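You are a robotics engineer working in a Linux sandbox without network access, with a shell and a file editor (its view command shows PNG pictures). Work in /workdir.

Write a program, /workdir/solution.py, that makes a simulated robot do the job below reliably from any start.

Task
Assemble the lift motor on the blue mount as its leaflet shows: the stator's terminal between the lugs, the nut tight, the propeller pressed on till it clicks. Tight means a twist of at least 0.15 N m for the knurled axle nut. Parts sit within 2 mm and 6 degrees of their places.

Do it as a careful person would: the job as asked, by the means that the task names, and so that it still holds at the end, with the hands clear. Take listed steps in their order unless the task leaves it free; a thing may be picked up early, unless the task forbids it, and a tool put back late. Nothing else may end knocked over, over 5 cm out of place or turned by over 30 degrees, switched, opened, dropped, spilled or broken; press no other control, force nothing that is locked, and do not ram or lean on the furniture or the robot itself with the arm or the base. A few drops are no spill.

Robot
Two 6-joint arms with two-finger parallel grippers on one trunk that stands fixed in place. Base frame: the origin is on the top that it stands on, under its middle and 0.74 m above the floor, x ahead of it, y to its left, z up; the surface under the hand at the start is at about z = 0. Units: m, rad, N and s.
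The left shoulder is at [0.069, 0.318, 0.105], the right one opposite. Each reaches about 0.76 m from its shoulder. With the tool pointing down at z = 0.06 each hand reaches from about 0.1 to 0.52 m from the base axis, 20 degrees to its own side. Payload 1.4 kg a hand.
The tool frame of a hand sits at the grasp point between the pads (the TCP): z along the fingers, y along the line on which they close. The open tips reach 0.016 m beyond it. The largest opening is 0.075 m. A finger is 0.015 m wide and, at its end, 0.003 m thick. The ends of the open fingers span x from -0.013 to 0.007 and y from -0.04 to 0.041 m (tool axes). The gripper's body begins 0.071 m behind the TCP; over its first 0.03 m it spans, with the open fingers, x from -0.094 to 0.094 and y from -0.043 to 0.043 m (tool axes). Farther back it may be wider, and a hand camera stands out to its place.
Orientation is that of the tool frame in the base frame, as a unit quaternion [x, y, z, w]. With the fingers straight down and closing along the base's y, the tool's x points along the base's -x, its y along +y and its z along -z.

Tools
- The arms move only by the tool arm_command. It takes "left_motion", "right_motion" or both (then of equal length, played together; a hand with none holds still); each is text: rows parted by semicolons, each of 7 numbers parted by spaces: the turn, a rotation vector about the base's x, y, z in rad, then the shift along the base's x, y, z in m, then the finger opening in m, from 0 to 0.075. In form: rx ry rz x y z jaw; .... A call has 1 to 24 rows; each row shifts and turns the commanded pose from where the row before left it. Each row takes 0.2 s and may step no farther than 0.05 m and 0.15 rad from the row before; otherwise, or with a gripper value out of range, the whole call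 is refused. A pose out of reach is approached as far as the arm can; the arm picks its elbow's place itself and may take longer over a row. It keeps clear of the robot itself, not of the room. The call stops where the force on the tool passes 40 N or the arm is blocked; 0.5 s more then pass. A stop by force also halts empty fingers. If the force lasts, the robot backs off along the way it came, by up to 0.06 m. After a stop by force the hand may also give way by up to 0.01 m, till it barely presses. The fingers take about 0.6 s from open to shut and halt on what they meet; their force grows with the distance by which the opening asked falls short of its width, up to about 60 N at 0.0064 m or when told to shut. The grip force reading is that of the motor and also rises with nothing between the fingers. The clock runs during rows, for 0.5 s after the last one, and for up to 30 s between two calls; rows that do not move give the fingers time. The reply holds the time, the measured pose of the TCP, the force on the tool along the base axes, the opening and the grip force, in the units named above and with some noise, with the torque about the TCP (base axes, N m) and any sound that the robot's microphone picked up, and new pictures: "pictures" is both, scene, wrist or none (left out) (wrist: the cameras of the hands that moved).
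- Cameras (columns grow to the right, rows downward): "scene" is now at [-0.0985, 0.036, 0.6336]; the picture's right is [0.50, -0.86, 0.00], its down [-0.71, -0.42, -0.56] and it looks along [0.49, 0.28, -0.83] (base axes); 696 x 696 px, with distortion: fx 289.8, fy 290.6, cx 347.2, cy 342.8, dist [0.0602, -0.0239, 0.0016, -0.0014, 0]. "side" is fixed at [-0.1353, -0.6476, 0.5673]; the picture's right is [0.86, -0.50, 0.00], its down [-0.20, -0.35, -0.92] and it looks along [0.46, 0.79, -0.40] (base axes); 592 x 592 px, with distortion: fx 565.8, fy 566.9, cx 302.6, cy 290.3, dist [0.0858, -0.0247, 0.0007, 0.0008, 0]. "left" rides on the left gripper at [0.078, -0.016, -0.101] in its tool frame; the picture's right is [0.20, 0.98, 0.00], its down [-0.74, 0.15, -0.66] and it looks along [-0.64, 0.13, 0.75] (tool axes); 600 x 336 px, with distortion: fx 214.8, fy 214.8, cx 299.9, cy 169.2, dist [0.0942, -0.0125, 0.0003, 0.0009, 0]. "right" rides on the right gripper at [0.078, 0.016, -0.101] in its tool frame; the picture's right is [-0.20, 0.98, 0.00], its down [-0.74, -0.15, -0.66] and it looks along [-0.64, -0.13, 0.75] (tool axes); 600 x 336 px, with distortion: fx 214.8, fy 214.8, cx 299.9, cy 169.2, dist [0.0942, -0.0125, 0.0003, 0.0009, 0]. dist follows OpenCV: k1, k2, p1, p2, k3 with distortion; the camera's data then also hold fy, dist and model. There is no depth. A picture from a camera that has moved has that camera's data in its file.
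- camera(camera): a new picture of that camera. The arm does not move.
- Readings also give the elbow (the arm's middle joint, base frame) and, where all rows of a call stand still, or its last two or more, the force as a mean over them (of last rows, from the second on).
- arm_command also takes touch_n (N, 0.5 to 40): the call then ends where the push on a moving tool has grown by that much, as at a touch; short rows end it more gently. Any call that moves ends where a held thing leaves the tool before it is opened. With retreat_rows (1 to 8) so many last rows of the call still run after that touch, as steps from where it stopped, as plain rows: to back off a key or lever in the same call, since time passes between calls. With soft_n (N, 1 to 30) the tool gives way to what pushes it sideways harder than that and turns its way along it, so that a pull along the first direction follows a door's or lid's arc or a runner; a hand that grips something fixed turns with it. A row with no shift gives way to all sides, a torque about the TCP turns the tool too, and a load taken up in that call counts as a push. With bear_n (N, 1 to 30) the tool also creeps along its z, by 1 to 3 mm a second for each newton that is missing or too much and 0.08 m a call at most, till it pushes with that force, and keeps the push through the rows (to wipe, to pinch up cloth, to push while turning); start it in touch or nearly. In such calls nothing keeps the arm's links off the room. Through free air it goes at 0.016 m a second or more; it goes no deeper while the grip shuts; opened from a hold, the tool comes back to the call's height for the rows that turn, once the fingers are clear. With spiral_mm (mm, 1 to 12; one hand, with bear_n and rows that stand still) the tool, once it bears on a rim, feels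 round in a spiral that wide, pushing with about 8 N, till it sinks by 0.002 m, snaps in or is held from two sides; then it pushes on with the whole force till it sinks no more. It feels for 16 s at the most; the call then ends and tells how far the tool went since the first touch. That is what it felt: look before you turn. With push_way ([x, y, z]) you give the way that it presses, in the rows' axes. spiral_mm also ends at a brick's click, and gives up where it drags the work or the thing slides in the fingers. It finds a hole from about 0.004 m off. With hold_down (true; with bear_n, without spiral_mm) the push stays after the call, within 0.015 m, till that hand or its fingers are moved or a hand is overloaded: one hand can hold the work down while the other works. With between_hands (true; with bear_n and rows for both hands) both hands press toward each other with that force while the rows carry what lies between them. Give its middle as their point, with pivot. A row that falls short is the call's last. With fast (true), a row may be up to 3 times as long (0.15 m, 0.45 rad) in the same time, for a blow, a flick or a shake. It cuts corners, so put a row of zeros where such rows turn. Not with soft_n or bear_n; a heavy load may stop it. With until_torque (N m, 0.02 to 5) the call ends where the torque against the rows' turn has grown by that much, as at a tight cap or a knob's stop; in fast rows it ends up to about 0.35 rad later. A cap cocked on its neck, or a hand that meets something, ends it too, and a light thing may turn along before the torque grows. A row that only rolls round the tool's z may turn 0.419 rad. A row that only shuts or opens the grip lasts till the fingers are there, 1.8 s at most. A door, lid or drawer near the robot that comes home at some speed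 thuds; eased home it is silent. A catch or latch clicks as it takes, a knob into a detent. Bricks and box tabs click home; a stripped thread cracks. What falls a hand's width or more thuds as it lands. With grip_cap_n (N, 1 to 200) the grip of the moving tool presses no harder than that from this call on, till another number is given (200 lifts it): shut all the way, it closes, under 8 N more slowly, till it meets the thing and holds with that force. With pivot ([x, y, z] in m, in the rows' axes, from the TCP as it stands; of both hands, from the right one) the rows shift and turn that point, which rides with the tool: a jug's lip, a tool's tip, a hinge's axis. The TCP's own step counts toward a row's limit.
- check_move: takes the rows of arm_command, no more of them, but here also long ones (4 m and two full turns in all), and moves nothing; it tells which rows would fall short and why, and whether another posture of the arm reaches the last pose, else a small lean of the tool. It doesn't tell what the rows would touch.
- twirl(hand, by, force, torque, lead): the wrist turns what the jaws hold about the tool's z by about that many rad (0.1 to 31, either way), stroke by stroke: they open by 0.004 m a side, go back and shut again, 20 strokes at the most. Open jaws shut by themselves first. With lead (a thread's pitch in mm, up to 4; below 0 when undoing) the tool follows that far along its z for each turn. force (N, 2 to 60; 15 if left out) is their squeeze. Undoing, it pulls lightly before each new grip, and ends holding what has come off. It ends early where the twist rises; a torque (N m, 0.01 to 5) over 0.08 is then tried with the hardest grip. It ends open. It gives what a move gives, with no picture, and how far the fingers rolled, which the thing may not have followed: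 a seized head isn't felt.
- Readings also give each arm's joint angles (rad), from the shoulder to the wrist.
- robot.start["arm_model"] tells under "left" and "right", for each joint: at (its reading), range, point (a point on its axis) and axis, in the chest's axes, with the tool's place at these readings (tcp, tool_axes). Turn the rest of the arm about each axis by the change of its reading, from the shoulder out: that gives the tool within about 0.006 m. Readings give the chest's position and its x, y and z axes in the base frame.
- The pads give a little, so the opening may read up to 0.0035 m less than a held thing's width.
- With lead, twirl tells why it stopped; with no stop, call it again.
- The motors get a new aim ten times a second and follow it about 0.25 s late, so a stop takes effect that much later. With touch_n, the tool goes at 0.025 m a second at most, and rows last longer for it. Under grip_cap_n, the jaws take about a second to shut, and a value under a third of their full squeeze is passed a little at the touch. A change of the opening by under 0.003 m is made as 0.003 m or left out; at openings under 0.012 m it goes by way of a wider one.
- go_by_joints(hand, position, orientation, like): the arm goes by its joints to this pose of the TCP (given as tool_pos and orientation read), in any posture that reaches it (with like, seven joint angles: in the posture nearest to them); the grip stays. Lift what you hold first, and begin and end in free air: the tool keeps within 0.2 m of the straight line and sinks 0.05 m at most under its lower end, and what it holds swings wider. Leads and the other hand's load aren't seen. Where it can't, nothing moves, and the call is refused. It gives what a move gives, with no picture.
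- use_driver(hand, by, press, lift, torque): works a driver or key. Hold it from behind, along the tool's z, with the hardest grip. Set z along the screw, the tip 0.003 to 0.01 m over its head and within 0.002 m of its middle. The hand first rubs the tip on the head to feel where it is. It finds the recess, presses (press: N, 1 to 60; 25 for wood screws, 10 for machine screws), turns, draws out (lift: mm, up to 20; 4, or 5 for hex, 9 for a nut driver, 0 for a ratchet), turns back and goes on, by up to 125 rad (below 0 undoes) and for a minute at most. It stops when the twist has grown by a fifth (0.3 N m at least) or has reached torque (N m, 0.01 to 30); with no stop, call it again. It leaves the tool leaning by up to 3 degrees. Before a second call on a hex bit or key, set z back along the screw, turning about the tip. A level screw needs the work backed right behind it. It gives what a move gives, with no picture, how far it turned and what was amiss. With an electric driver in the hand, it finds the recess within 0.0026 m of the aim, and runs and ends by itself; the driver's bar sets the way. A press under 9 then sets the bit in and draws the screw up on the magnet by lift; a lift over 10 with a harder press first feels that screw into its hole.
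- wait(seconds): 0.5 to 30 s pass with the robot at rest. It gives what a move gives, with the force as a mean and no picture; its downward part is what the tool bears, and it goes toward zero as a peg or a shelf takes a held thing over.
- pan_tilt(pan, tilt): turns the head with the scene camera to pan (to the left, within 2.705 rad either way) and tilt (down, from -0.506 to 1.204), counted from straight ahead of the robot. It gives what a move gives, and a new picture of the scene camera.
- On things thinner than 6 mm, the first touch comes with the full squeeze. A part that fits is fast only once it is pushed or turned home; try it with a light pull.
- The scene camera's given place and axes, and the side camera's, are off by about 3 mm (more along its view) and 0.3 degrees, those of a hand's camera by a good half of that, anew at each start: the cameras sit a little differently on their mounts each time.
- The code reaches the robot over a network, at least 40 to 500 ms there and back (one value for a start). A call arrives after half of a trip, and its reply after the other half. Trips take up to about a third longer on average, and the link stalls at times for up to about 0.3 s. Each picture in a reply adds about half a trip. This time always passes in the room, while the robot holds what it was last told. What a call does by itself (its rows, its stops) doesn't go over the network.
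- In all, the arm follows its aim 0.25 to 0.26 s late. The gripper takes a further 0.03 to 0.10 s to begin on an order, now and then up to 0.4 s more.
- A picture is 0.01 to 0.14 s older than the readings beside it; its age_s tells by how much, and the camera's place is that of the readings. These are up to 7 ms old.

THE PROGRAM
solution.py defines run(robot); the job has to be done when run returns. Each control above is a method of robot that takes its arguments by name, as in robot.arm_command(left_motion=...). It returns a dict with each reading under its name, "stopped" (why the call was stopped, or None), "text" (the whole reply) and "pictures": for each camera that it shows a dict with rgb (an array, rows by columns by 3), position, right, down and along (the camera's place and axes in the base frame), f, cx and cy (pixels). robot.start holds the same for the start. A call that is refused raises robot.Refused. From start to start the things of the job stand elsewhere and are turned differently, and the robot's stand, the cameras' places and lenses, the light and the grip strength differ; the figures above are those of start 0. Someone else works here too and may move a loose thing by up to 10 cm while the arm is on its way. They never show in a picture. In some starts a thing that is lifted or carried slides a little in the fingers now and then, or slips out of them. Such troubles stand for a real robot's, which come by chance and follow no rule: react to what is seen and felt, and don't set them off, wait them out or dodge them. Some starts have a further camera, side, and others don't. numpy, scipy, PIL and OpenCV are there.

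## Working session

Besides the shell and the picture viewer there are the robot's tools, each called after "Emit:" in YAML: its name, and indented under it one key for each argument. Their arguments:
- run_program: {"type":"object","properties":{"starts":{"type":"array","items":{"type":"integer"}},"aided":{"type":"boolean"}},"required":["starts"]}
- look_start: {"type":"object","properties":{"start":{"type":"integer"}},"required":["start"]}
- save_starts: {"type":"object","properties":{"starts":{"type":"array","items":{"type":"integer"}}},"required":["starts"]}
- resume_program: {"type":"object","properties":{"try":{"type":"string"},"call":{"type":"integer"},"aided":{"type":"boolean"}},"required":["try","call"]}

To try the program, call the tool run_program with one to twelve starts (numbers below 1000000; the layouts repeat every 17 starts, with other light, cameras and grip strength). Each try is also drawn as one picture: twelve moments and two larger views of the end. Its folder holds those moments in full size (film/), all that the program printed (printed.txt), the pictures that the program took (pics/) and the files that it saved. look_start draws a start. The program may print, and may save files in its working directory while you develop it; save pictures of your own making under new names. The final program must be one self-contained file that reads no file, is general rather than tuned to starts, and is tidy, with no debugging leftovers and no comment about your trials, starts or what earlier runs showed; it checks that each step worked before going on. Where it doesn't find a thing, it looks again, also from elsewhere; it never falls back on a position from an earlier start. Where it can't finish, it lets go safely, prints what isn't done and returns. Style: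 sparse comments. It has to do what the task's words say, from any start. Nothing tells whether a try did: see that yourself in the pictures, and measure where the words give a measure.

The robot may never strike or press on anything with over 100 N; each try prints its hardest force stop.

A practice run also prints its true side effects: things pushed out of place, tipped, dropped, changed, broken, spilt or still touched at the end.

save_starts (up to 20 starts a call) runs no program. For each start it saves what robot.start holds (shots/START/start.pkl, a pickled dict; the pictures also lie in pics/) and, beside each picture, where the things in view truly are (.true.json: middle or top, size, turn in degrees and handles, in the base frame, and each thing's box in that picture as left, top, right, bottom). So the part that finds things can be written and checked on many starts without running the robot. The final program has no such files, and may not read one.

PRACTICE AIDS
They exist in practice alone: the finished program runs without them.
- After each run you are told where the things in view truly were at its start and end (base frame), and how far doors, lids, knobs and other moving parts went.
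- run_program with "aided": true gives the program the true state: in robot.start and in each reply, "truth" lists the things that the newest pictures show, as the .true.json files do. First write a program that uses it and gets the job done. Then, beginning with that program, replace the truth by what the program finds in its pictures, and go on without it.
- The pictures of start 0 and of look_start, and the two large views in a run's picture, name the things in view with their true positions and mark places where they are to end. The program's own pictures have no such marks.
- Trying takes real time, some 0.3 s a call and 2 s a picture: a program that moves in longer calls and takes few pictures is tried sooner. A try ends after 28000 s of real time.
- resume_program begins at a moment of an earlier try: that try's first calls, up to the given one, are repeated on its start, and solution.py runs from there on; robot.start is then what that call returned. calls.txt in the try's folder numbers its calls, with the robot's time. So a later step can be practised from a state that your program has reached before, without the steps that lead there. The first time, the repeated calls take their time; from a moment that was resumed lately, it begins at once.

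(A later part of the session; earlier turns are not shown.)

Emit:
run_program:
  starts: [157,158,159,160,161,162,163,164,165,166,167,168]
  aided: true

```text
start 157: the program ran to its end; ended at 741 s after 437 calls; force stops 0; side effects: none; picture: runs/045_start157/film.png
truly, at the start (base frame, m): ball bearing middle [0.259, -0.103, 0.022], turned 95.0 degrees; ball bearing middle [0.318, -0.097, 0.022], turned 95.0 degrees; brass bearing spacer middle [0.264, -0.158, 0.023], turned 95.0 degrees; copper-wound stator middle [0.359, -0.187, 0.019], turned 96.0 degrees; rotor bell middle [0.493, -0.141, 0.019], turned -3.0 degrees; knurled axle nut middle [0.42, -0.163, 0.018], turned 6.0 degrees; spinner propeller middle [0.427, 0.141, 0.02], turned -151.0 degrees; red motor arm middle [0.374, -0.37, 0.039], turned 90.0 degrees; white motor arm middle [0.43, -0.37, 0.039], turned 90.0 degrees; white motor arm middle [0.318, -0.37, 0.039], turned 90.0 degrees; arm board middle [0.397, -0.37, 0.009], turned -90.0 degrees; top plate middle [0.512, -0.37, 0.023], turned 0.0 degrees; red motor arm middle [0.262, -0.37, 0.039], turned 90.0 degrees; motor parts board middle [0.352, -0.139, 0.012], turned -85.0 degrees; lift motor leaflet middle [0.64, 0.038, 0.133], turned -90.0 degrees; quadcopter hub plate middle [0.375, -0.67, 0.024], turned -90.0 degrees
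truly, at the end (base frame, m): ball bearing middle [0.367, 0.05, 0.055], turned 100.0 degrees; ball bearing middle [0.367, 0.05, 0.038], turned 105.0 degrees; brass bearing spacer middle [0.367, 0.05, 0.047], turned 113.0 degrees; copper-wound stator middle [0.359, 0.05, 0.041], turned -90.0 degrees; rotor bell middle [0.366, 0.05, 0.051], turned 43.0 degrees; knurled axle nut middle [0.367, 0.05, 0.069], turned 24.0 degrees; spinner propeller middle [0.366, 0.05, 0.079], turned -91.0 degrees; white motor arm middle [0.318, -0.37, 0.039], turned 90.0 degrees; red motor arm middle [0.374, -0.37, 0.039], turned 90.0 degrees; red motor arm middle [0.262, -0.37, 0.039], turned 90.0 degrees; arm board middle [0.397, -0.37, 0.009], turned -90.0 degrees; white motor arm middle [0.43, -0.37, 0.039], turned 90.0 degrees; top plate middle [0.512, -0.37, 0.023], turned 0.0 degrees; quadcopter hub plate middle [0.375, -0.67, 0.024], turned -90.0 degrees; motor parts board middle [0.352, -0.139, 0.012], turned -85.0 degrees; red signal plug middle [-0.088, 0.311, 0.007], turned 0.0 degrees
The lift motor is assembled.
calls 436 clock [736.3] []

start 158: the program ran to its end; ended at 653 s after 393 calls; force stops 0; side effects: none; picture: runs/045_start158/film.png
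truly, at the start (base frame, m): ball bearing middle [0.13, 0.178, 0.022], turned 75.0 degrees; ball bearing middle [0.188, 0.163, 0.022], turned 75.0 degrees; brass bearing spacer middle [0.116, 0.125, 0.023], turned 75.0 degrees; copper-wound stator middle [0.174, 0.083, 0.019], turned 160.0 degrees; rotor bell middle [0.322, 0.175, 0.019], turned 40.0 degrees; knurled axle nut middle [0.301, 0.056, 0.018], turned -24.0 degrees; spinner propeller middle [0.269, 0.403, 0.02], turned -119.0 degrees; lift motor leaflet middle [0.527, 0.217, 0.133], turned -91.0 degrees; quadcopter leaflet middle [0.546, -0.42, 0.133], turned -90.0 degrees; top plate middle [0.412, -0.12, 0.023], turned 0.0 degrees; quadcopter hub plate middle [0.275, -0.42, 0.024], turned -90.0 degrees; white motor arm middle [0.33, -0.12, 0.039], turned 90.0 degrees; arm board middle [0.297, -0.12, 0.009], turned -90.0 degrees; red motor arm middle [0.274, -0.12, 0.039], turned 90.0 degrees; white motor arm middle [0.218, -0.12, 0.039], turned 90.0 degrees; motor parts board middle [0.205, 0.111, 0.012], turned -105.0 degrees
truly, at the end (base frame, m): ball bearing middle [0.267, 0.3, 0.038], turned 77.0 degrees; ball bearing middle [0.267, 0.3, 0.055], turned 156.0 degrees; brass bearing spacer middle [0.267, 0.3, 0.047], turned -158.0 degrees; copper-wound stator middle [0.259, 0.3, 0.041], turned -90.0 degrees; rotor bell middle [0.266, 0.3, 0.051], turned 43.0 degrees; knurled axle nut middle [0.267, 0.3, 0.069], turned 25.0 degrees; spinner propeller middle [0.266, 0.3, 0.079], turned -91.0 degrees; quadcopter hub plate middle [0.275, -0.42, 0.024], turned -90.0 degrees; quadcopter leaflet middle [0.546, -0.42, 0.133], turned -90.0 degrees; arm board middle [0.297, -0.12, 0.009], turned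 -90.0 degrees; white motor arm middle [0.33, -0.12, 0.039], turned 90.0 degrees; red motor arm middle [0.274, -0.12, 0.039], turned 90.0 degrees; flight controller middle [0.362, -0.665, 0.016], turned -90.0 degrees; white motor arm middle [0.218, -0.12, 0.039], turned 90.0 degrees; clip-in battery middle [0.422, -0.662, 0.021], turned -90.0 degrees; top plate middle [0.412, -0.12, 0.023], turned 0.0 degrees
The lift motor is assembled.
calls 392 clock [650.2] []

start 159: the program ran to its end; ended at 670 s after 433 calls; force stops 0; side effects: none; picture: runs/045_start159/film.png
truly, at the start (base frame, m): ball bearing middle [0.307, -0.091, 0.022], turned 84.0 degrees; ball bearing middle [0.367, -0.098, 0.022], turned 84.0 degrees; brass bearing spacer middle [0.302, -0.146, 0.023], turned 84.0 degrees; copper-wound stator middle [0.376, -0.176, 0.019], turned -96.0 degrees; rotor bell middle [0.263, -0.204, 0.02], turned 118.0 degrees; knurled axle nut middle [0.472, -0.199, 0.018], turned 84.0 degrees; spinner propeller middle [0.337, 0.224, 0.02], turned -55.0 degrees; red motor arm middle [0.374, -0.37, 0.039], turned 90.0 degrees; white motor arm middle [0.43, -0.37, 0.039], turned 90.0 degrees; white motor arm middle [0.318, -0.37, 0.039], turned 90.0 degrees; arm board middle [0.397, -0.37, 0.009], turned -90.0 degrees; top plate middle [0.512, -0.37, 0.023], turned 0.0 degrees; red motor arm middle [0.262, -0.37, 0.039], turned 90.0 degrees; motor parts board middle [0.392, -0.146, 0.012], turned -96.0 degrees; lift motor leaflet middle [0.643, 0.025, 0.133], turned -89.0 degrees; quadcopter hub plate middle [0.375, -0.67, 0.024], turned -90.0 degrees
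truly, at the end (base frame, m): ball bearing middle [0.367, 0.05, 0.055], turned 95.0 degrees; ball bearing middle [0.367, 0.05, 0.038], turned 100.0 degrees; brass bearing spacer middle [0.367, 0.05, 0.047], turned 101.0 degrees; copper-wound stator middle [0.358, 0.05, 0.041], turned -89.0 degrees; rotor bell middle [0.367, 0.05, 0.051], turned 165.0 degrees; knurled axle nut middle [0.367, 0.05, 0.069], turned 135.0 degrees; spinner propeller middle [0.367, 0.05, 0.079], turned -92.0 degrees; white motor arm middle [0.318, -0.37, 0.039], turned 90.0 degrees; red motor arm middle [0.374, -0.37, 0.039], turned 90.0 degrees; red motor arm middle [0.262, -0.37, 0.039], turned 90.0 degrees; white motor arm middle [0.43, -0.37, 0.039], turned 90.0 degrees; arm board middle [0.397, -0.37, 0.009], turned -90.0 degrees; top plate middle [0.512, -0.37, 0.023], turned 0.0 degrees; motor parts board middle [0.392, -0.146, 0.012], turned -96.0 degrees; quadcopter hub plate middle [0.375, -0.67, 0.024], turned -90.0 degrees; red signal plug middle [-0.088, 0.311, 0.007], turned 0.0 degrees
The lift motor is assembled.
calls 432 clock [665.0] []

start 160: the program ran to its end; ended at 900 s after 515 calls; force stops 0; side effects: none; picture: runs/045_start160/film.png
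truly, at the start (base frame, m): ball bearing middle [0.192, 0.167, 0.022], turned 85.0 degrees; ball bearing middle [0.252, 0.162, 0.022], turned 85.0 degrees; brass bearing spacer middle [0.188, 0.112, 0.023], turned 85.0 degrees; copper-wound stator middle [0.263, 0.084, 0.019], turned -95.0 degrees; rotor bell middle [0.324, 0.237, 0.018], turned 147.0 degrees; knurled axle nut middle [0.375, 0.052, 0.018], turned 105.0 degrees; spinner propeller middle [0.225, 0.443, 0.02], turned -6.0 degrees; lift motor leaflet middle [0.565, 0.244, 0.133], turned -98.0 degrees; quadcopter hub plate middle [0.325, -0.42, 0.024], turned -90.0 degrees; white motor arm middle [0.38, -0.12, 0.039], turned 90.0 degrees; arm board middle [0.347, -0.12, 0.009], turned -90.0 degrees; top plate middle [0.462, -0.12, 0.023], turned 0.0 degrees; red motor arm middle [0.324, -0.12, 0.039], turned 90.0 degrees; quadcopter leaflet middle [0.596, -0.42, 0.133], turned -90.0 degrees; white motor arm middle [0.268, -0.12, 0.039], turned 90.0 degrees; motor parts board middle [0.278, 0.115, 0.012], turned -95.0 degrees
truly, at the end (base frame, m): ball bearing middle [0.317, 0.3, 0.055], turned -140.0 degrees; ball bearing middle [0.317, 0.3, 0.038], turned 121.0 degrees; brass bearing spacer middle [0.317, 0.3, 0.047], turned 144.0 degrees; copper-wound stator middle [0.309, 0.3, 0.041], turned -91.0 degrees; rotor bell middle [0.317, 0.301, 0.051], turned -121.0 degrees; knurled axle nut middle [0.317, 0.3, 0.069], turned 83.0 degrees; spinner propeller middle [0.317, 0.301, 0.079], turned -93.0 degrees; quadcopter hub plate middle [0.325, -0.42, 0.024], turned -90.0 degrees; quadcopter leaflet middle [0.596, -0.42, 0.133], turned -90.0 degrees; arm board middle [0.347, -0.12, 0.009], turned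 -90.0 degrees; red motor arm middle [0.324, -0.12, 0.039], turned 90.0 degrees; white motor arm middle [0.268, -0.12, 0.039], turned 90.0 degrees; white motor arm middle [0.38, -0.12, 0.039], turned 90.0 degrees; red motor arm middle [0.212, -0.12, 0.039], turned 90.0 degrees; flight controller middle [0.412, -0.665, 0.016], turned -90.0 degrees; top plate middle [0.462, -0.12, 0.023], turned 0.0 degrees
The lift motor is assembled.
calls 514 clock [895.7] ["   ! 107 arm_command ['stopped in row 4 (left hand): the held thing left the tool; the com", '107 MISHAP it slipped out of the fingers', "123 MISHAP it isn't where it was", '147 MISHAP it slipped out of the fingers', "   ! 286 arm_command ['stopped in row 3 (left hand): the held thing left the tool; the com", '286 MISHAP it slipped out of the fingers']

start 161: the program ran to its end; ended at 746 s after 414 calls; force stops 0; side effects: none; picture: runs/045_start161/film.png
truly, at the start (base frame, m): ball bearing middle [0.301, -0.105, 0.022], turned 104.0 degrees; ball bearing middle [0.359, -0.091, 0.022], turned 104.0 degrees; brass bearing spacer middle [0.314, -0.159, 0.023], turned 104.0 degrees; copper-wound stator middle [0.394, -0.161, 0.019], turned -76.0 degrees; rotor bell middle [0.212, -0.003, 0.014], turned 10.0 degrees; knurled axle nut middle [0.492, -0.149, 0.018], turned 104.0 degrees; spinner propeller middle [0.319, 0.183, 0.02], turned 132.0 degrees; red motor arm middle [0.374, -0.37, 0.039], turned 90.0 degrees; white motor arm middle [0.43, -0.37, 0.039], turned 90.0 degrees; white motor arm middle [0.318, -0.37, 0.039], turned 90.0 degrees; arm board middle [0.397, -0.37, 0.009], turned -90.0 degrees; top plate middle [0.512, -0.37, 0.023], turned 0.0 degrees; red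 motor arm middle [0.262, -0.37, 0.039], turned 90.0 degrees; motor parts board middle [0.399, -0.127, 0.012], turned -76.0 degrees; lift motor leaflet middle [0.646, 0.05, 0.133], turned -90.0 degrees; quadcopter hub plate middle [0.375, -0.67, 0.024], turned -90.0 degrees
truly, at the end (base frame, m): ball bearing middle [0.367, 0.05, 0.038], turned 119.0 degrees; ball bearing middle [0.367, 0.05, 0.055], turned 120.0 degrees; brass bearing spacer middle [0.367, 0.05, 0.047], turned 120.0 degrees; copper-wound stator middle [0.359, 0.05, 0.041], turned -90.0 degrees; rotor bell middle [0.367, 0.051, 0.051], turned -24.0 degrees; knurled axle nut middle [0.367, 0.05, 0.069], turned 164.0 degrees; spinner propeller middle [0.367, 0.051, 0.079], turned 87.0 degrees; white motor arm middle [0.318, -0.37, 0.039], turned 90.0 degrees; red motor arm middle [0.262, -0.37, 0.039], turned 90.0 degrees; red motor arm middle [0.374, -0.37, 0.039], turned 90.0 degrees; arm board middle [0.397, -0.37, 0.009], turned -90.0 degrees; white motor arm middle [0.43, -0.37, 0.039], turned 90.0 degrees; top plate middle [0.512, -0.37, 0.023], turned 0.0 degrees; quadcopter hub plate middle [0.375, -0.67, 0.024], turned -90.0 degrees; motor parts board middle [0.399, -0.127, 0.012], turned -76.0 degrees; red signal plug middle [-0.088, 0.311, 0.007], turned 0.0 degrees
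The lift motor is assembled.
calls 413 clock [741.3] []

start 162: the program ran to its end; ended at 552 s after 350 calls; force stops 0; side effects: none; picture: runs/045_start162/film.png
truly, at the start (base frame, m): ball bearing middle [0.123, 0.118, 0.022], turned 98.0 degrees; ball bearing middle [0.183, 0.126, 0.022], turned 98.0 degrees; brass bearing spacer middle [0.13, 0.064, 0.023], turned 98.0 degrees; copper-wound stator middle [0.21, 0.052, 0.019], turned -82.0 degrees; rotor bell middle [0.14, -0.012, 0.02], turned -81.0 degrees; knurled axle nut middle [0.308, 0.052, 0.018], turned 98.0 degrees; spinner propeller middle [0.282, 0.323, 0.021], turned -74.0 degrees; lift motor leaflet middle [0.544, 0.234, 0.133], turned -90.0 degrees; top plate middle [0.412, -0.17, 0.023], turned 0.0 degrees; white motor arm middle [0.33, -0.17, 0.039], turned 90.0 degrees; arm board middle [0.297, -0.17, 0.009], turned -90.0 degrees; red motor arm middle [0.274, -0.17, 0.039], turned 90.0 degrees; quadcopter leaflet middle [0.546, -0.47, 0.133], turned -90.0 degrees; white motor arm middle [0.218, -0.17, 0.039], turned 90.0 degrees; quadcopter hub plate middle [0.275, -0.47, 0.024], turned -90.0 degrees; red motor arm middle [0.162, -0.17, 0.039], turned 90.0 degrees
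truly, at the end (base frame, m): ball bearing middle [0.267, 0.25, 0.055], turned 157.0 degrees; ball bearing middle [0.267, 0.25, 0.038], turned 140.0 degrees; brass bearing spacer middle [0.267, 0.25, 0.047], turned 155.0 degrees; copper-wound stator middle [0.259, 0.25, 0.041], turned -90.0 degrees; rotor bell middle [0.267, 0.25, 0.051], turned -20.0 degrees; knurled axle nut middle [0.267, 0.25, 0.069], turned 133.0 degrees; spinner propeller middle [0.267, 0.25, 0.079], turned -89.0 degrees; quadcopter hub plate middle [0.275, -0.47, 0.024], turned -90.0 degrees; quadcopter leaflet middle [0.546, -0.47, 0.133], turned -90.0 degrees; white motor arm middle [0.33, -0.17, 0.039], turned 90.0 degrees; arm board middle [0.297, -0.17, 0.009], turned -90.0 degrees; red motor arm middle [0.274, -0.17, 0.039], turned 90.0 degrees; white motor arm middle [0.218, -0.17, 0.039], turned 90.0 degrees; top plate middle [0.412, -0.17, 0.023], turned 0.0 degrees; red motor arm middle [0.162, -0.17, 0.039], turned 90.0 degrees; flight controller middle [0.362, -0.715, 0.016], turned -90.0 degrees
The lift motor is assembled.
calls 349 clock [548.8] []

start 163: the program ran to its end; ended at 668 s after 448 calls; force stops 0; side effects: none; picture: runs/045_start163/film.png
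truly, at the start (base frame, m): ball bearing middle [0.314, -0.105, 0.022], turned 91.0 degrees; ball bearing middle [0.374, -0.105, 0.022], turned 91.0 degrees; brass bearing spacer middle [0.314, -0.16, 0.023], turned 91.0 degrees; copper-wound stator middle [0.392, -0.182, 0.019], turned -89.0 degrees; rotor bell middle [0.101, -0.023, 0.014], turned 128.0 degrees; knurled axle nut middle [0.483, -0.158, 0.018], turned 80.0 degrees; spinner propeller middle [0.367, 0.176, 0.02], turned -15.0 degrees; red motor arm middle [0.374, -0.37, 0.039], turned 90.0 degrees; white motor arm middle [0.43, -0.37, 0.039], turned 90.0 degrees; white motor arm middle [0.318, -0.37, 0.039], turned 90.0 degrees; arm board middle [0.397, -0.37, 0.009], turned -90.0 degrees; top plate middle [0.512, -0.37, 0.023], turned 0.0 degrees; red motor arm middle [0.262, -0.37, 0.039], turned 90.0 degrees; motor parts board middle [0.404, -0.15, 0.012], turned -89.0 degrees; lift motor leaflet middle [0.646, 0.05, 0.133], turned -90.0 degrees; quadcopter hub plate middle [0.375, -0.67, 0.024], turned -90.0 degrees
truly, at the end (base frame, m): ball bearing middle [0.367, 0.05, 0.055], turned 103.0 degrees; ball bearing middle [0.367, 0.05, 0.038], turned 106.0 degrees; brass bearing spacer middle [0.367, 0.05, 0.047], turned 113.0 degrees; copper-wound stator middle [0.359, 0.05, 0.041], turned -90.0 degrees; rotor bell middle [0.366, 0.051, 0.051], turned 14.0 degrees; knurled axle nut middle [0.367, 0.05, 0.069], turned 131.0 degrees; spinner propeller middle [0.366, 0.051, 0.079], turned -93.0 degrees; white motor arm middle [0.318, -0.37, 0.039], turned 90.0 degrees; red motor arm middle [0.374, -0.37, 0.039], turned 90.0 degrees; red motor arm middle [0.262, -0.37, 0.039], turned 90.0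 degrees; arm board middle [0.397, -0.37, 0.009], turned -90.0 degrees; white motor arm middle [0.43, -0.37, 0.039], turned 90.0 degrees; top plate middle [0.512, -0.37, 0.023], turned 0.0 degrees; quadcopter hub plate middle [0.375, -0.67, 0.024], turned -90.0 degrees; motor parts board middle [0.404, -0.15, 0.012], turned -89.0 degrees; quadcopter leaflet middle [0.646, -0.67, 0.133], turned -90.0 degrees
The lift motor is assembled.
calls 446 clock [662.5] []

start 164: the program ran to its end; ended at 688 s after 386 calls; force stops 0; side effects: none; picture: runs/045_start164/film.png
truly, at the start (base frame, m): ball bearing middle [0.199, 0.206, 0.022], turned 95.0 degrees; ball bearing middle [0.259, 0.211, 0.022], turned 95.0 degrees; brass bearing spacer middle [0.204, 0.151, 0.023], turned 95.0 degrees; copper-wound stator middle [0.282, 0.136, 0.019], turned -85.0 degrees; rotor bell middle [0.185, 0.086, 0.021], turned -152.0 degrees; knurled axle nut middle [0.38, 0.154, 0.018], turned -167.0 degrees; spinner propeller middle [0.26, 0.468, 0.02], turned 131.0 degrees; lift motor leaflet middle [0.542, 0.33, 0.133], turned -92.0 degrees; quadcopter leaflet middle [0.546, -0.37, 0.133], turned -90.0 degrees; quadcopter hub plate middle [0.275, -0.37, 0.024], turned -90.0 degrees; motor parts board middle [0.293, 0.169, 0.012], turned -85.0 degrees; top plate middle [0.412, -0.07, 0.023], turned 0.0 degrees; white motor arm middle [0.33, -0.07, 0.039], turned 90.0 degrees; arm board middle [0.297, -0.07, 0.009], turned -90.0 degrees; red motor arm middle [0.274, -0.07, 0.039], turned 90.0 degrees; white motor arm middle [0.218, -0.07, 0.039], turned 90.0 degrees
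truly, at the end (base frame, m): ball bearing middle [0.267, 0.35, 0.055], turned 96.0 degrees; ball bearing middle [0.267, 0.35, 0.038], turned 130.0 degrees; brass bearing spacer middle [0.267, 0.35, 0.047], turned 169.0 degrees; copper-wound stator middle [0.259, 0.35, 0.041], turned -90.0 degrees; rotor bell middle [0.266, 0.35, 0.051], turned -54.0 degrees; knurled axle nut middle [0.267, 0.35, 0.069], turned -67.0 degrees; spinner propeller middle [0.266, 0.35, 0.079], turned 90.0 degrees; quadcopter hub plate middle [0.275, -0.37, 0.024], turned -90.0 degrees; quadcopter leaflet middle [0.546, -0.37, 0.133], turned -90.0 degrees; flight controller middle [0.362, -0.615, 0.016], turned -90.0 degrees; clip-in battery middle [0.422, -0.612, 0.021], turned -90.0 degrees; orange push-on propeller middle [0.307, -0.675, 0.022], turned 0.0 degrees; green push-on propeller middle [0.257, -0.675, 0.022], turned 0.0 degrees; gold thumb nut middle [0.362, -0.677, 0.019], turned 90.0 degrees; propeller board middle [0.297, -0.675, 0.014], turned -90.0 degrees; nose camera middle [0.427, -0.671, 0.023], turned -90.0 degrees
The lift motor is assembled.
calls 385 clock [684.7] []

start 165: the program ran to its end; ended at 626 s after 396 calls; force stops 0; side effects: none; picture: runs/045_start165/film.png
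truly, at the start (base frame, m): ball bearing middle [0.202, -0.022, 0.022], turned 66.0 degrees; ball bearing middle [0.257, -0.046, 0.022], turned 66.0 degrees; brass bearing spacer middle [0.18, -0.072, 0.023], turned 66.0 degrees; copper-wound stator middle [0.27, -0.152, 0.019], turned -171.0 degrees; rotor bell middle [0.386, -0.065, 0.021], turned 3.0 degrees; knurled axle nut middle [0.352, -0.159, 0.018], turned -110.0 degrees; spinner propeller middle [0.372, 0.173, 0.02], turned 160.0 degrees; red motor arm middle [0.374, -0.37, 0.039], turned 90.0 degrees; white motor arm middle [0.43, -0.37, 0.039], turned 90.0 degrees; white motor arm middle [0.318, -0.37, 0.039], turned 90.0 degrees; arm board middle [0.397, -0.37, 0.009], turned -90.0 degrees; top plate middle [0.512, -0.37, 0.023], turned 0.0 degrees; red motor arm middle [0.262, -0.37, 0.039], turned 90.0 degrees; motor parts board middle [0.266, -0.099, 0.012], turned -114.0 degrees; lift motor leaflet middle [0.63, -0.032, 0.133], turned -87.0 degrees; quadcopter hub plate middle [0.375, -0.67, 0.024], turned -90.0 degrees
truly, at the end (base frame, m): ball bearing middle [0.367, 0.05, 0.055], turned 54.0 degrees; ball bearing middle [0.367, 0.05, 0.038], turned 68.0 degrees; brass bearing spacer middle [0.367, 0.05, 0.047], turned 53.0 degrees; copper-wound stator middle [0.359, 0.05, 0.041], turned -90.0 degrees; rotor bell middle [0.367, 0.051, 0.051], turned 15.0 degrees; knurled axle nut middle [0.367, 0.05, 0.069], turned -87.0 degrees; spinner propeller middle [0.367, 0.051, 0.079], turned 86.0 degrees; white motor arm middle [0.318, -0.37, 0.039], turned 90.0 degrees; red motor arm middle [0.262, -0.37, 0.039], turned 90.0 degrees; red motor arm middle [0.374, -0.37, 0.039], turned 90.0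 degrees; arm board middle [0.397, -0.37, 0.009], turned -90.0 degrees; white motor arm middle [0.43, -0.37, 0.039], turned 90.0 degrees; top plate middle [0.512, -0.37, 0.023], turned 0.0 degrees; quadcopter hub plate middle [0.375, -0.67, 0.024], turned -90.0 degrees; motor parts board middle [0.266, -0.099, 0.012], turned -114.0 degrees; red signal plug middle [-0.088, 0.311, 0.007], turned 0.0 degrees
The lift motor is assembled.
calls 394 clock [620.0] []

start 166: the program ran to its end; ended at 649 s after 427 calls; force stops 0; side effects: none; picture: runs/045_start166/film.png
truly, at the start (base frame, m): ball bearing middle [0.273, -0.097, 0.022], turned 72.0 degrees; ball bearing middle [0.33, -0.115, 0.022], turned 72.0 degrees; brass bearing spacer middle [0.256, -0.15, 0.023], turned 72.0 degrees; copper-wound stator middle [0.354, -0.213, 0.019], turned 151.0 degrees; rotor bell middle [0.101, -0.148, 0.014], turned 122.0 degrees; knurled axle nut middle [0.412, -0.236, 0.018], turned 72.0 degrees; spinner propeller middle [0.263, 0.176, 0.02], turned 82.0 degrees; white motor arm middle [0.38, -0.42, 0.039], turned 90.0 degrees; red motor arm middle [0.324, -0.42, 0.039], turned 90.0 degrees; top plate middle [0.462, -0.42, 0.023], turned 0.0 degrees; motor parts board middle [0.345, -0.167, 0.012], turned -108.0 degrees; arm board middle [0.347, -0.42, 0.009], turned -90.0 degrees; white motor arm middle [0.268, -0.42, 0.039], turned 90.0 degrees; red motor arm middle [0.212, -0.42, 0.039], turned 90.0 degrees; lift motor leaflet middle [0.596, 0.0, 0.133], turned -90.0 degrees; quadcopter hub plate middle [0.325, -0.72, 0.024], turned -90.0 degrees
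truly, at the end (base frame, m): ball bearing middle [0.317, 0.0, 0.055], turned 83.0 degrees; ball bearing middle [0.317, 0.0, 0.038], turned 89.0 degrees; brass bearing spacer middle [0.317, 0.0, 0.047], turned 84.0 degrees; copper-wound stator middle [0.308, 0.0, 0.041], turned -89.0 degrees; rotor bell middle [0.317, 0.001, 0.051], turned 54.0 degrees; knurled axle nut middle [0.317, 0.0, 0.069], turned 49.0 degrees; spinner propeller middle [0.317, 0.001, 0.079], turned 86.0 degrees; red motor arm middle [0.324, -0.42, 0.039], turned 90.0 degrees; white motor arm middle [0.268, -0.42, 0.039], turned 90.0 degrees; white motor arm middle [0.38, -0.42, 0.039], turned 90.0 degrees; arm board middle [0.347, -0.42, 0.009], turned -90.0 degrees; red motor arm middle [0.212, -0.42, 0.039], turned 90.0 degrees; top plate middle [0.462, -0.42, 0.023], turned 0.0 degrees; motor parts board middle [0.345, -0.167, 0.012], turned -108.0 degrees; quadcopter hub plate middle [0.325, -0.72, 0.024], turned -90.0 degrees; quadcopter leaflet middle [0.596, -0.72, 0.133], turned -90.0 degrees
The lift motor is assembled.
calls 426 clock [643.9] []

start 167: the program ran to its end; ended at 779 s after 390 calls; force stops 0; side effects: none; picture: runs/045_start167/film.png
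truly, at the start (base frame, m): ball bearing middle [0.182, -0.076, 0.022], turned 92.0 degrees; ball bearing middle [0.242, -0.074, 0.022], turned 92.0 degrees; brass bearing spacer middle [0.184, -0.131, 0.023], turned 92.0 degrees; copper-wound stator middle [0.262, -0.15, 0.019], turned -88.0 degrees; rotor bell middle [0.509, -0.137, 0.014], turned -65.0 degrees; knurled axle nut middle [0.348, -0.116, 0.018], turned 61.0 degrees; spinner propeller middle [0.322, 0.2, 0.02], turned 120.0 degrees; red motor arm middle [0.374, -0.37, 0.039], turned 90.0 degrees; white motor arm middle [0.43, -0.37, 0.039], turned 90.0 degrees; white motor arm middle [0.318, -0.37, 0.039], turned 90.0 degrees; arm board middle [0.397, -0.37, 0.009], turned -90.0 degrees; top plate middle [0.512, -0.37, 0.023], turned 0.0 degrees; red motor arm middle [0.262, -0.37, 0.039], turned 90.0 degrees; motor parts board middle [0.273, -0.118, 0.012], turned -88.0 degrees; lift motor leaflet middle [0.647, 0.163, 0.133], turned -91.0 degrees; quadcopter hub plate middle [0.375, -0.67, 0.024], turned -90.0 degrees
truly, at the end (base frame, m): ball bearing middle [0.367, 0.05, 0.055], turned 78.0 degrees; ball bearing middle [0.367, 0.05, 0.038], turned 90.0 degrees; brass bearing spacer middle [0.367, 0.05, 0.047], turned 52.0 degrees; copper-wound stator middle [0.358, 0.05, 0.041], turned -90.0 degrees; rotor bell middle [0.366, 0.05, 0.051], turned -13.0 degrees; knurled axle nut middle [0.367, 0.05, 0.069], turned 74.0 degrees; spinner propeller middle [0.366, 0.05, 0.079], turned 88.0 degrees; white motor arm middle [0.318, -0.37, 0.039], turned 90.0 degrees; red motor arm middle [0.374, -0.37, 0.039], turned 90.0 degrees; red motor arm middle [0.262, -0.37, 0.039], turned 90.0 degrees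; white motor arm middle [0.43, -0.37, 0.039], turned 90.0 degrees; arm board middle [0.397, -0.37, 0.009], turned -90.0 degrees; top plate middle [0.512, -0.37, 0.023], turned 0.0 degrees; quadcopter hub plate middle [0.375, -0.67, 0.024], turned -90.0 degrees; motor parts board middle [0.273, -0.118, 0.012], turned -88.0 degrees; red signal plug middle [-0.088, 0.311, 0.007], turned 0.0 degrees
The lift motor is assembled.
calls 389 clock [773.8] []

start 168: the program ran to its end; ended at 1705 s after 884 calls; force stops 0; side effects: none; picture: runs/045_start168/film.png
truly, at the start (base frame, m): ball bearing middle [0.291, -0.095, 0.022], turned 95.0 degrees; ball bearing middle [0.351, -0.09, 0.022], turned 95.0 degrees; brass bearing spacer middle [0.296, -0.15, 0.023], turned 95.0 degrees; copper-wound stator middle [0.375, -0.165, 0.019], turned -85.0 degrees; rotor bell middle [0.115, -0.103, 0.014], turned -39.0 degrees; knurled axle nut middle [0.479, -0.149, 0.018], turned 161.0 degrees; spinner propeller middle [0.315, 0.205, 0.02], turned -110.0 degrees; red motor arm middle [0.374, -0.37, 0.039], turned 90.0 degrees; white motor arm middle [0.43, -0.37, 0.039], turned 90.0 degrees; white motor arm middle [0.318, -0.37, 0.039], turned 90.0 degrees; arm board middle [0.397, -0.37, 0.009], turned -90.0 degrees; top plate middle [0.512, -0.37, 0.023], turned 0.0 degrees; red motor arm middle [0.262, -0.37, 0.039], turned 90.0 degrees; motor parts board middle [0.385, -0.132, 0.012], turned -85.0 degrees; lift motor leaflet middle [0.637, 0.019, 0.133], turned -89.0 degrees; quadcopter hub plate middle [0.375, -0.67, 0.024], turned -90.0 degrees
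truly, at the end (base frame, m): ball bearing middle [0.367, 0.05, 0.039], turned 101.0 degrees; ball bearing middle [0.32, -0.398, 0.044], turned 38.0 degrees; brass bearing spacer middle [0.367, 0.05, 0.047], turned 117.0 degrees; copper-wound stator middle [0.375, -0.166, 0.019], turned -85.0 degrees; rotor bell middle [0.115, -0.103, 0.014], turned -39.0 degrees; knurled axle nut middle [0.479, -0.15, 0.018], turned 162.0 degrees; spinner propeller middle [0.315, 0.205, 0.02], turned -110.0 degrees; white motor arm middle [0.318, -0.37, 0.039], turned 90.0 degrees; red motor arm middle [0.374, -0.37, 0.039], turned 90.0 degrees; red motor arm middle [0.262, -0.37, 0.039], turned 90.0 degrees; white motor arm middle [0.43, -0.37, 0.039], turned 90.0 degrees; arm board middle [0.397, -0.37, 0.009], turned -90.0 degrees; top plate middle [0.512, -0.37, 0.023], turned 0.0 degrees; quadcopter hub plate middle [0.375, -0.67, 0.024], turned -90.0 degrees; motor parts board middle [0.385, -0.133, 0.012], turned -85.0 degrees; quadcopter leaflet middle [0.646, -0.67, 0.133], turned -90.0 degrees
Not done: bearing, stator, bell, nut, propeller (bearing: it isn't in sight).
calls 883 clock [1702.4] ["180 MISHAP it isn't in sight", "202 MISHAP it isn't in sight", "285 MISHAP it isn't in sight", "368 MISHAP it isn't in sight", "451 MISHAP it isn't in sight", "556 MISHAP it isn't in sight", "633 MISHAP it isn't in sight", "716 MISHAP it isn't in sight", "787 MISHAP it isn't in sight", "883 MISHAP it isn't in sight"]
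```

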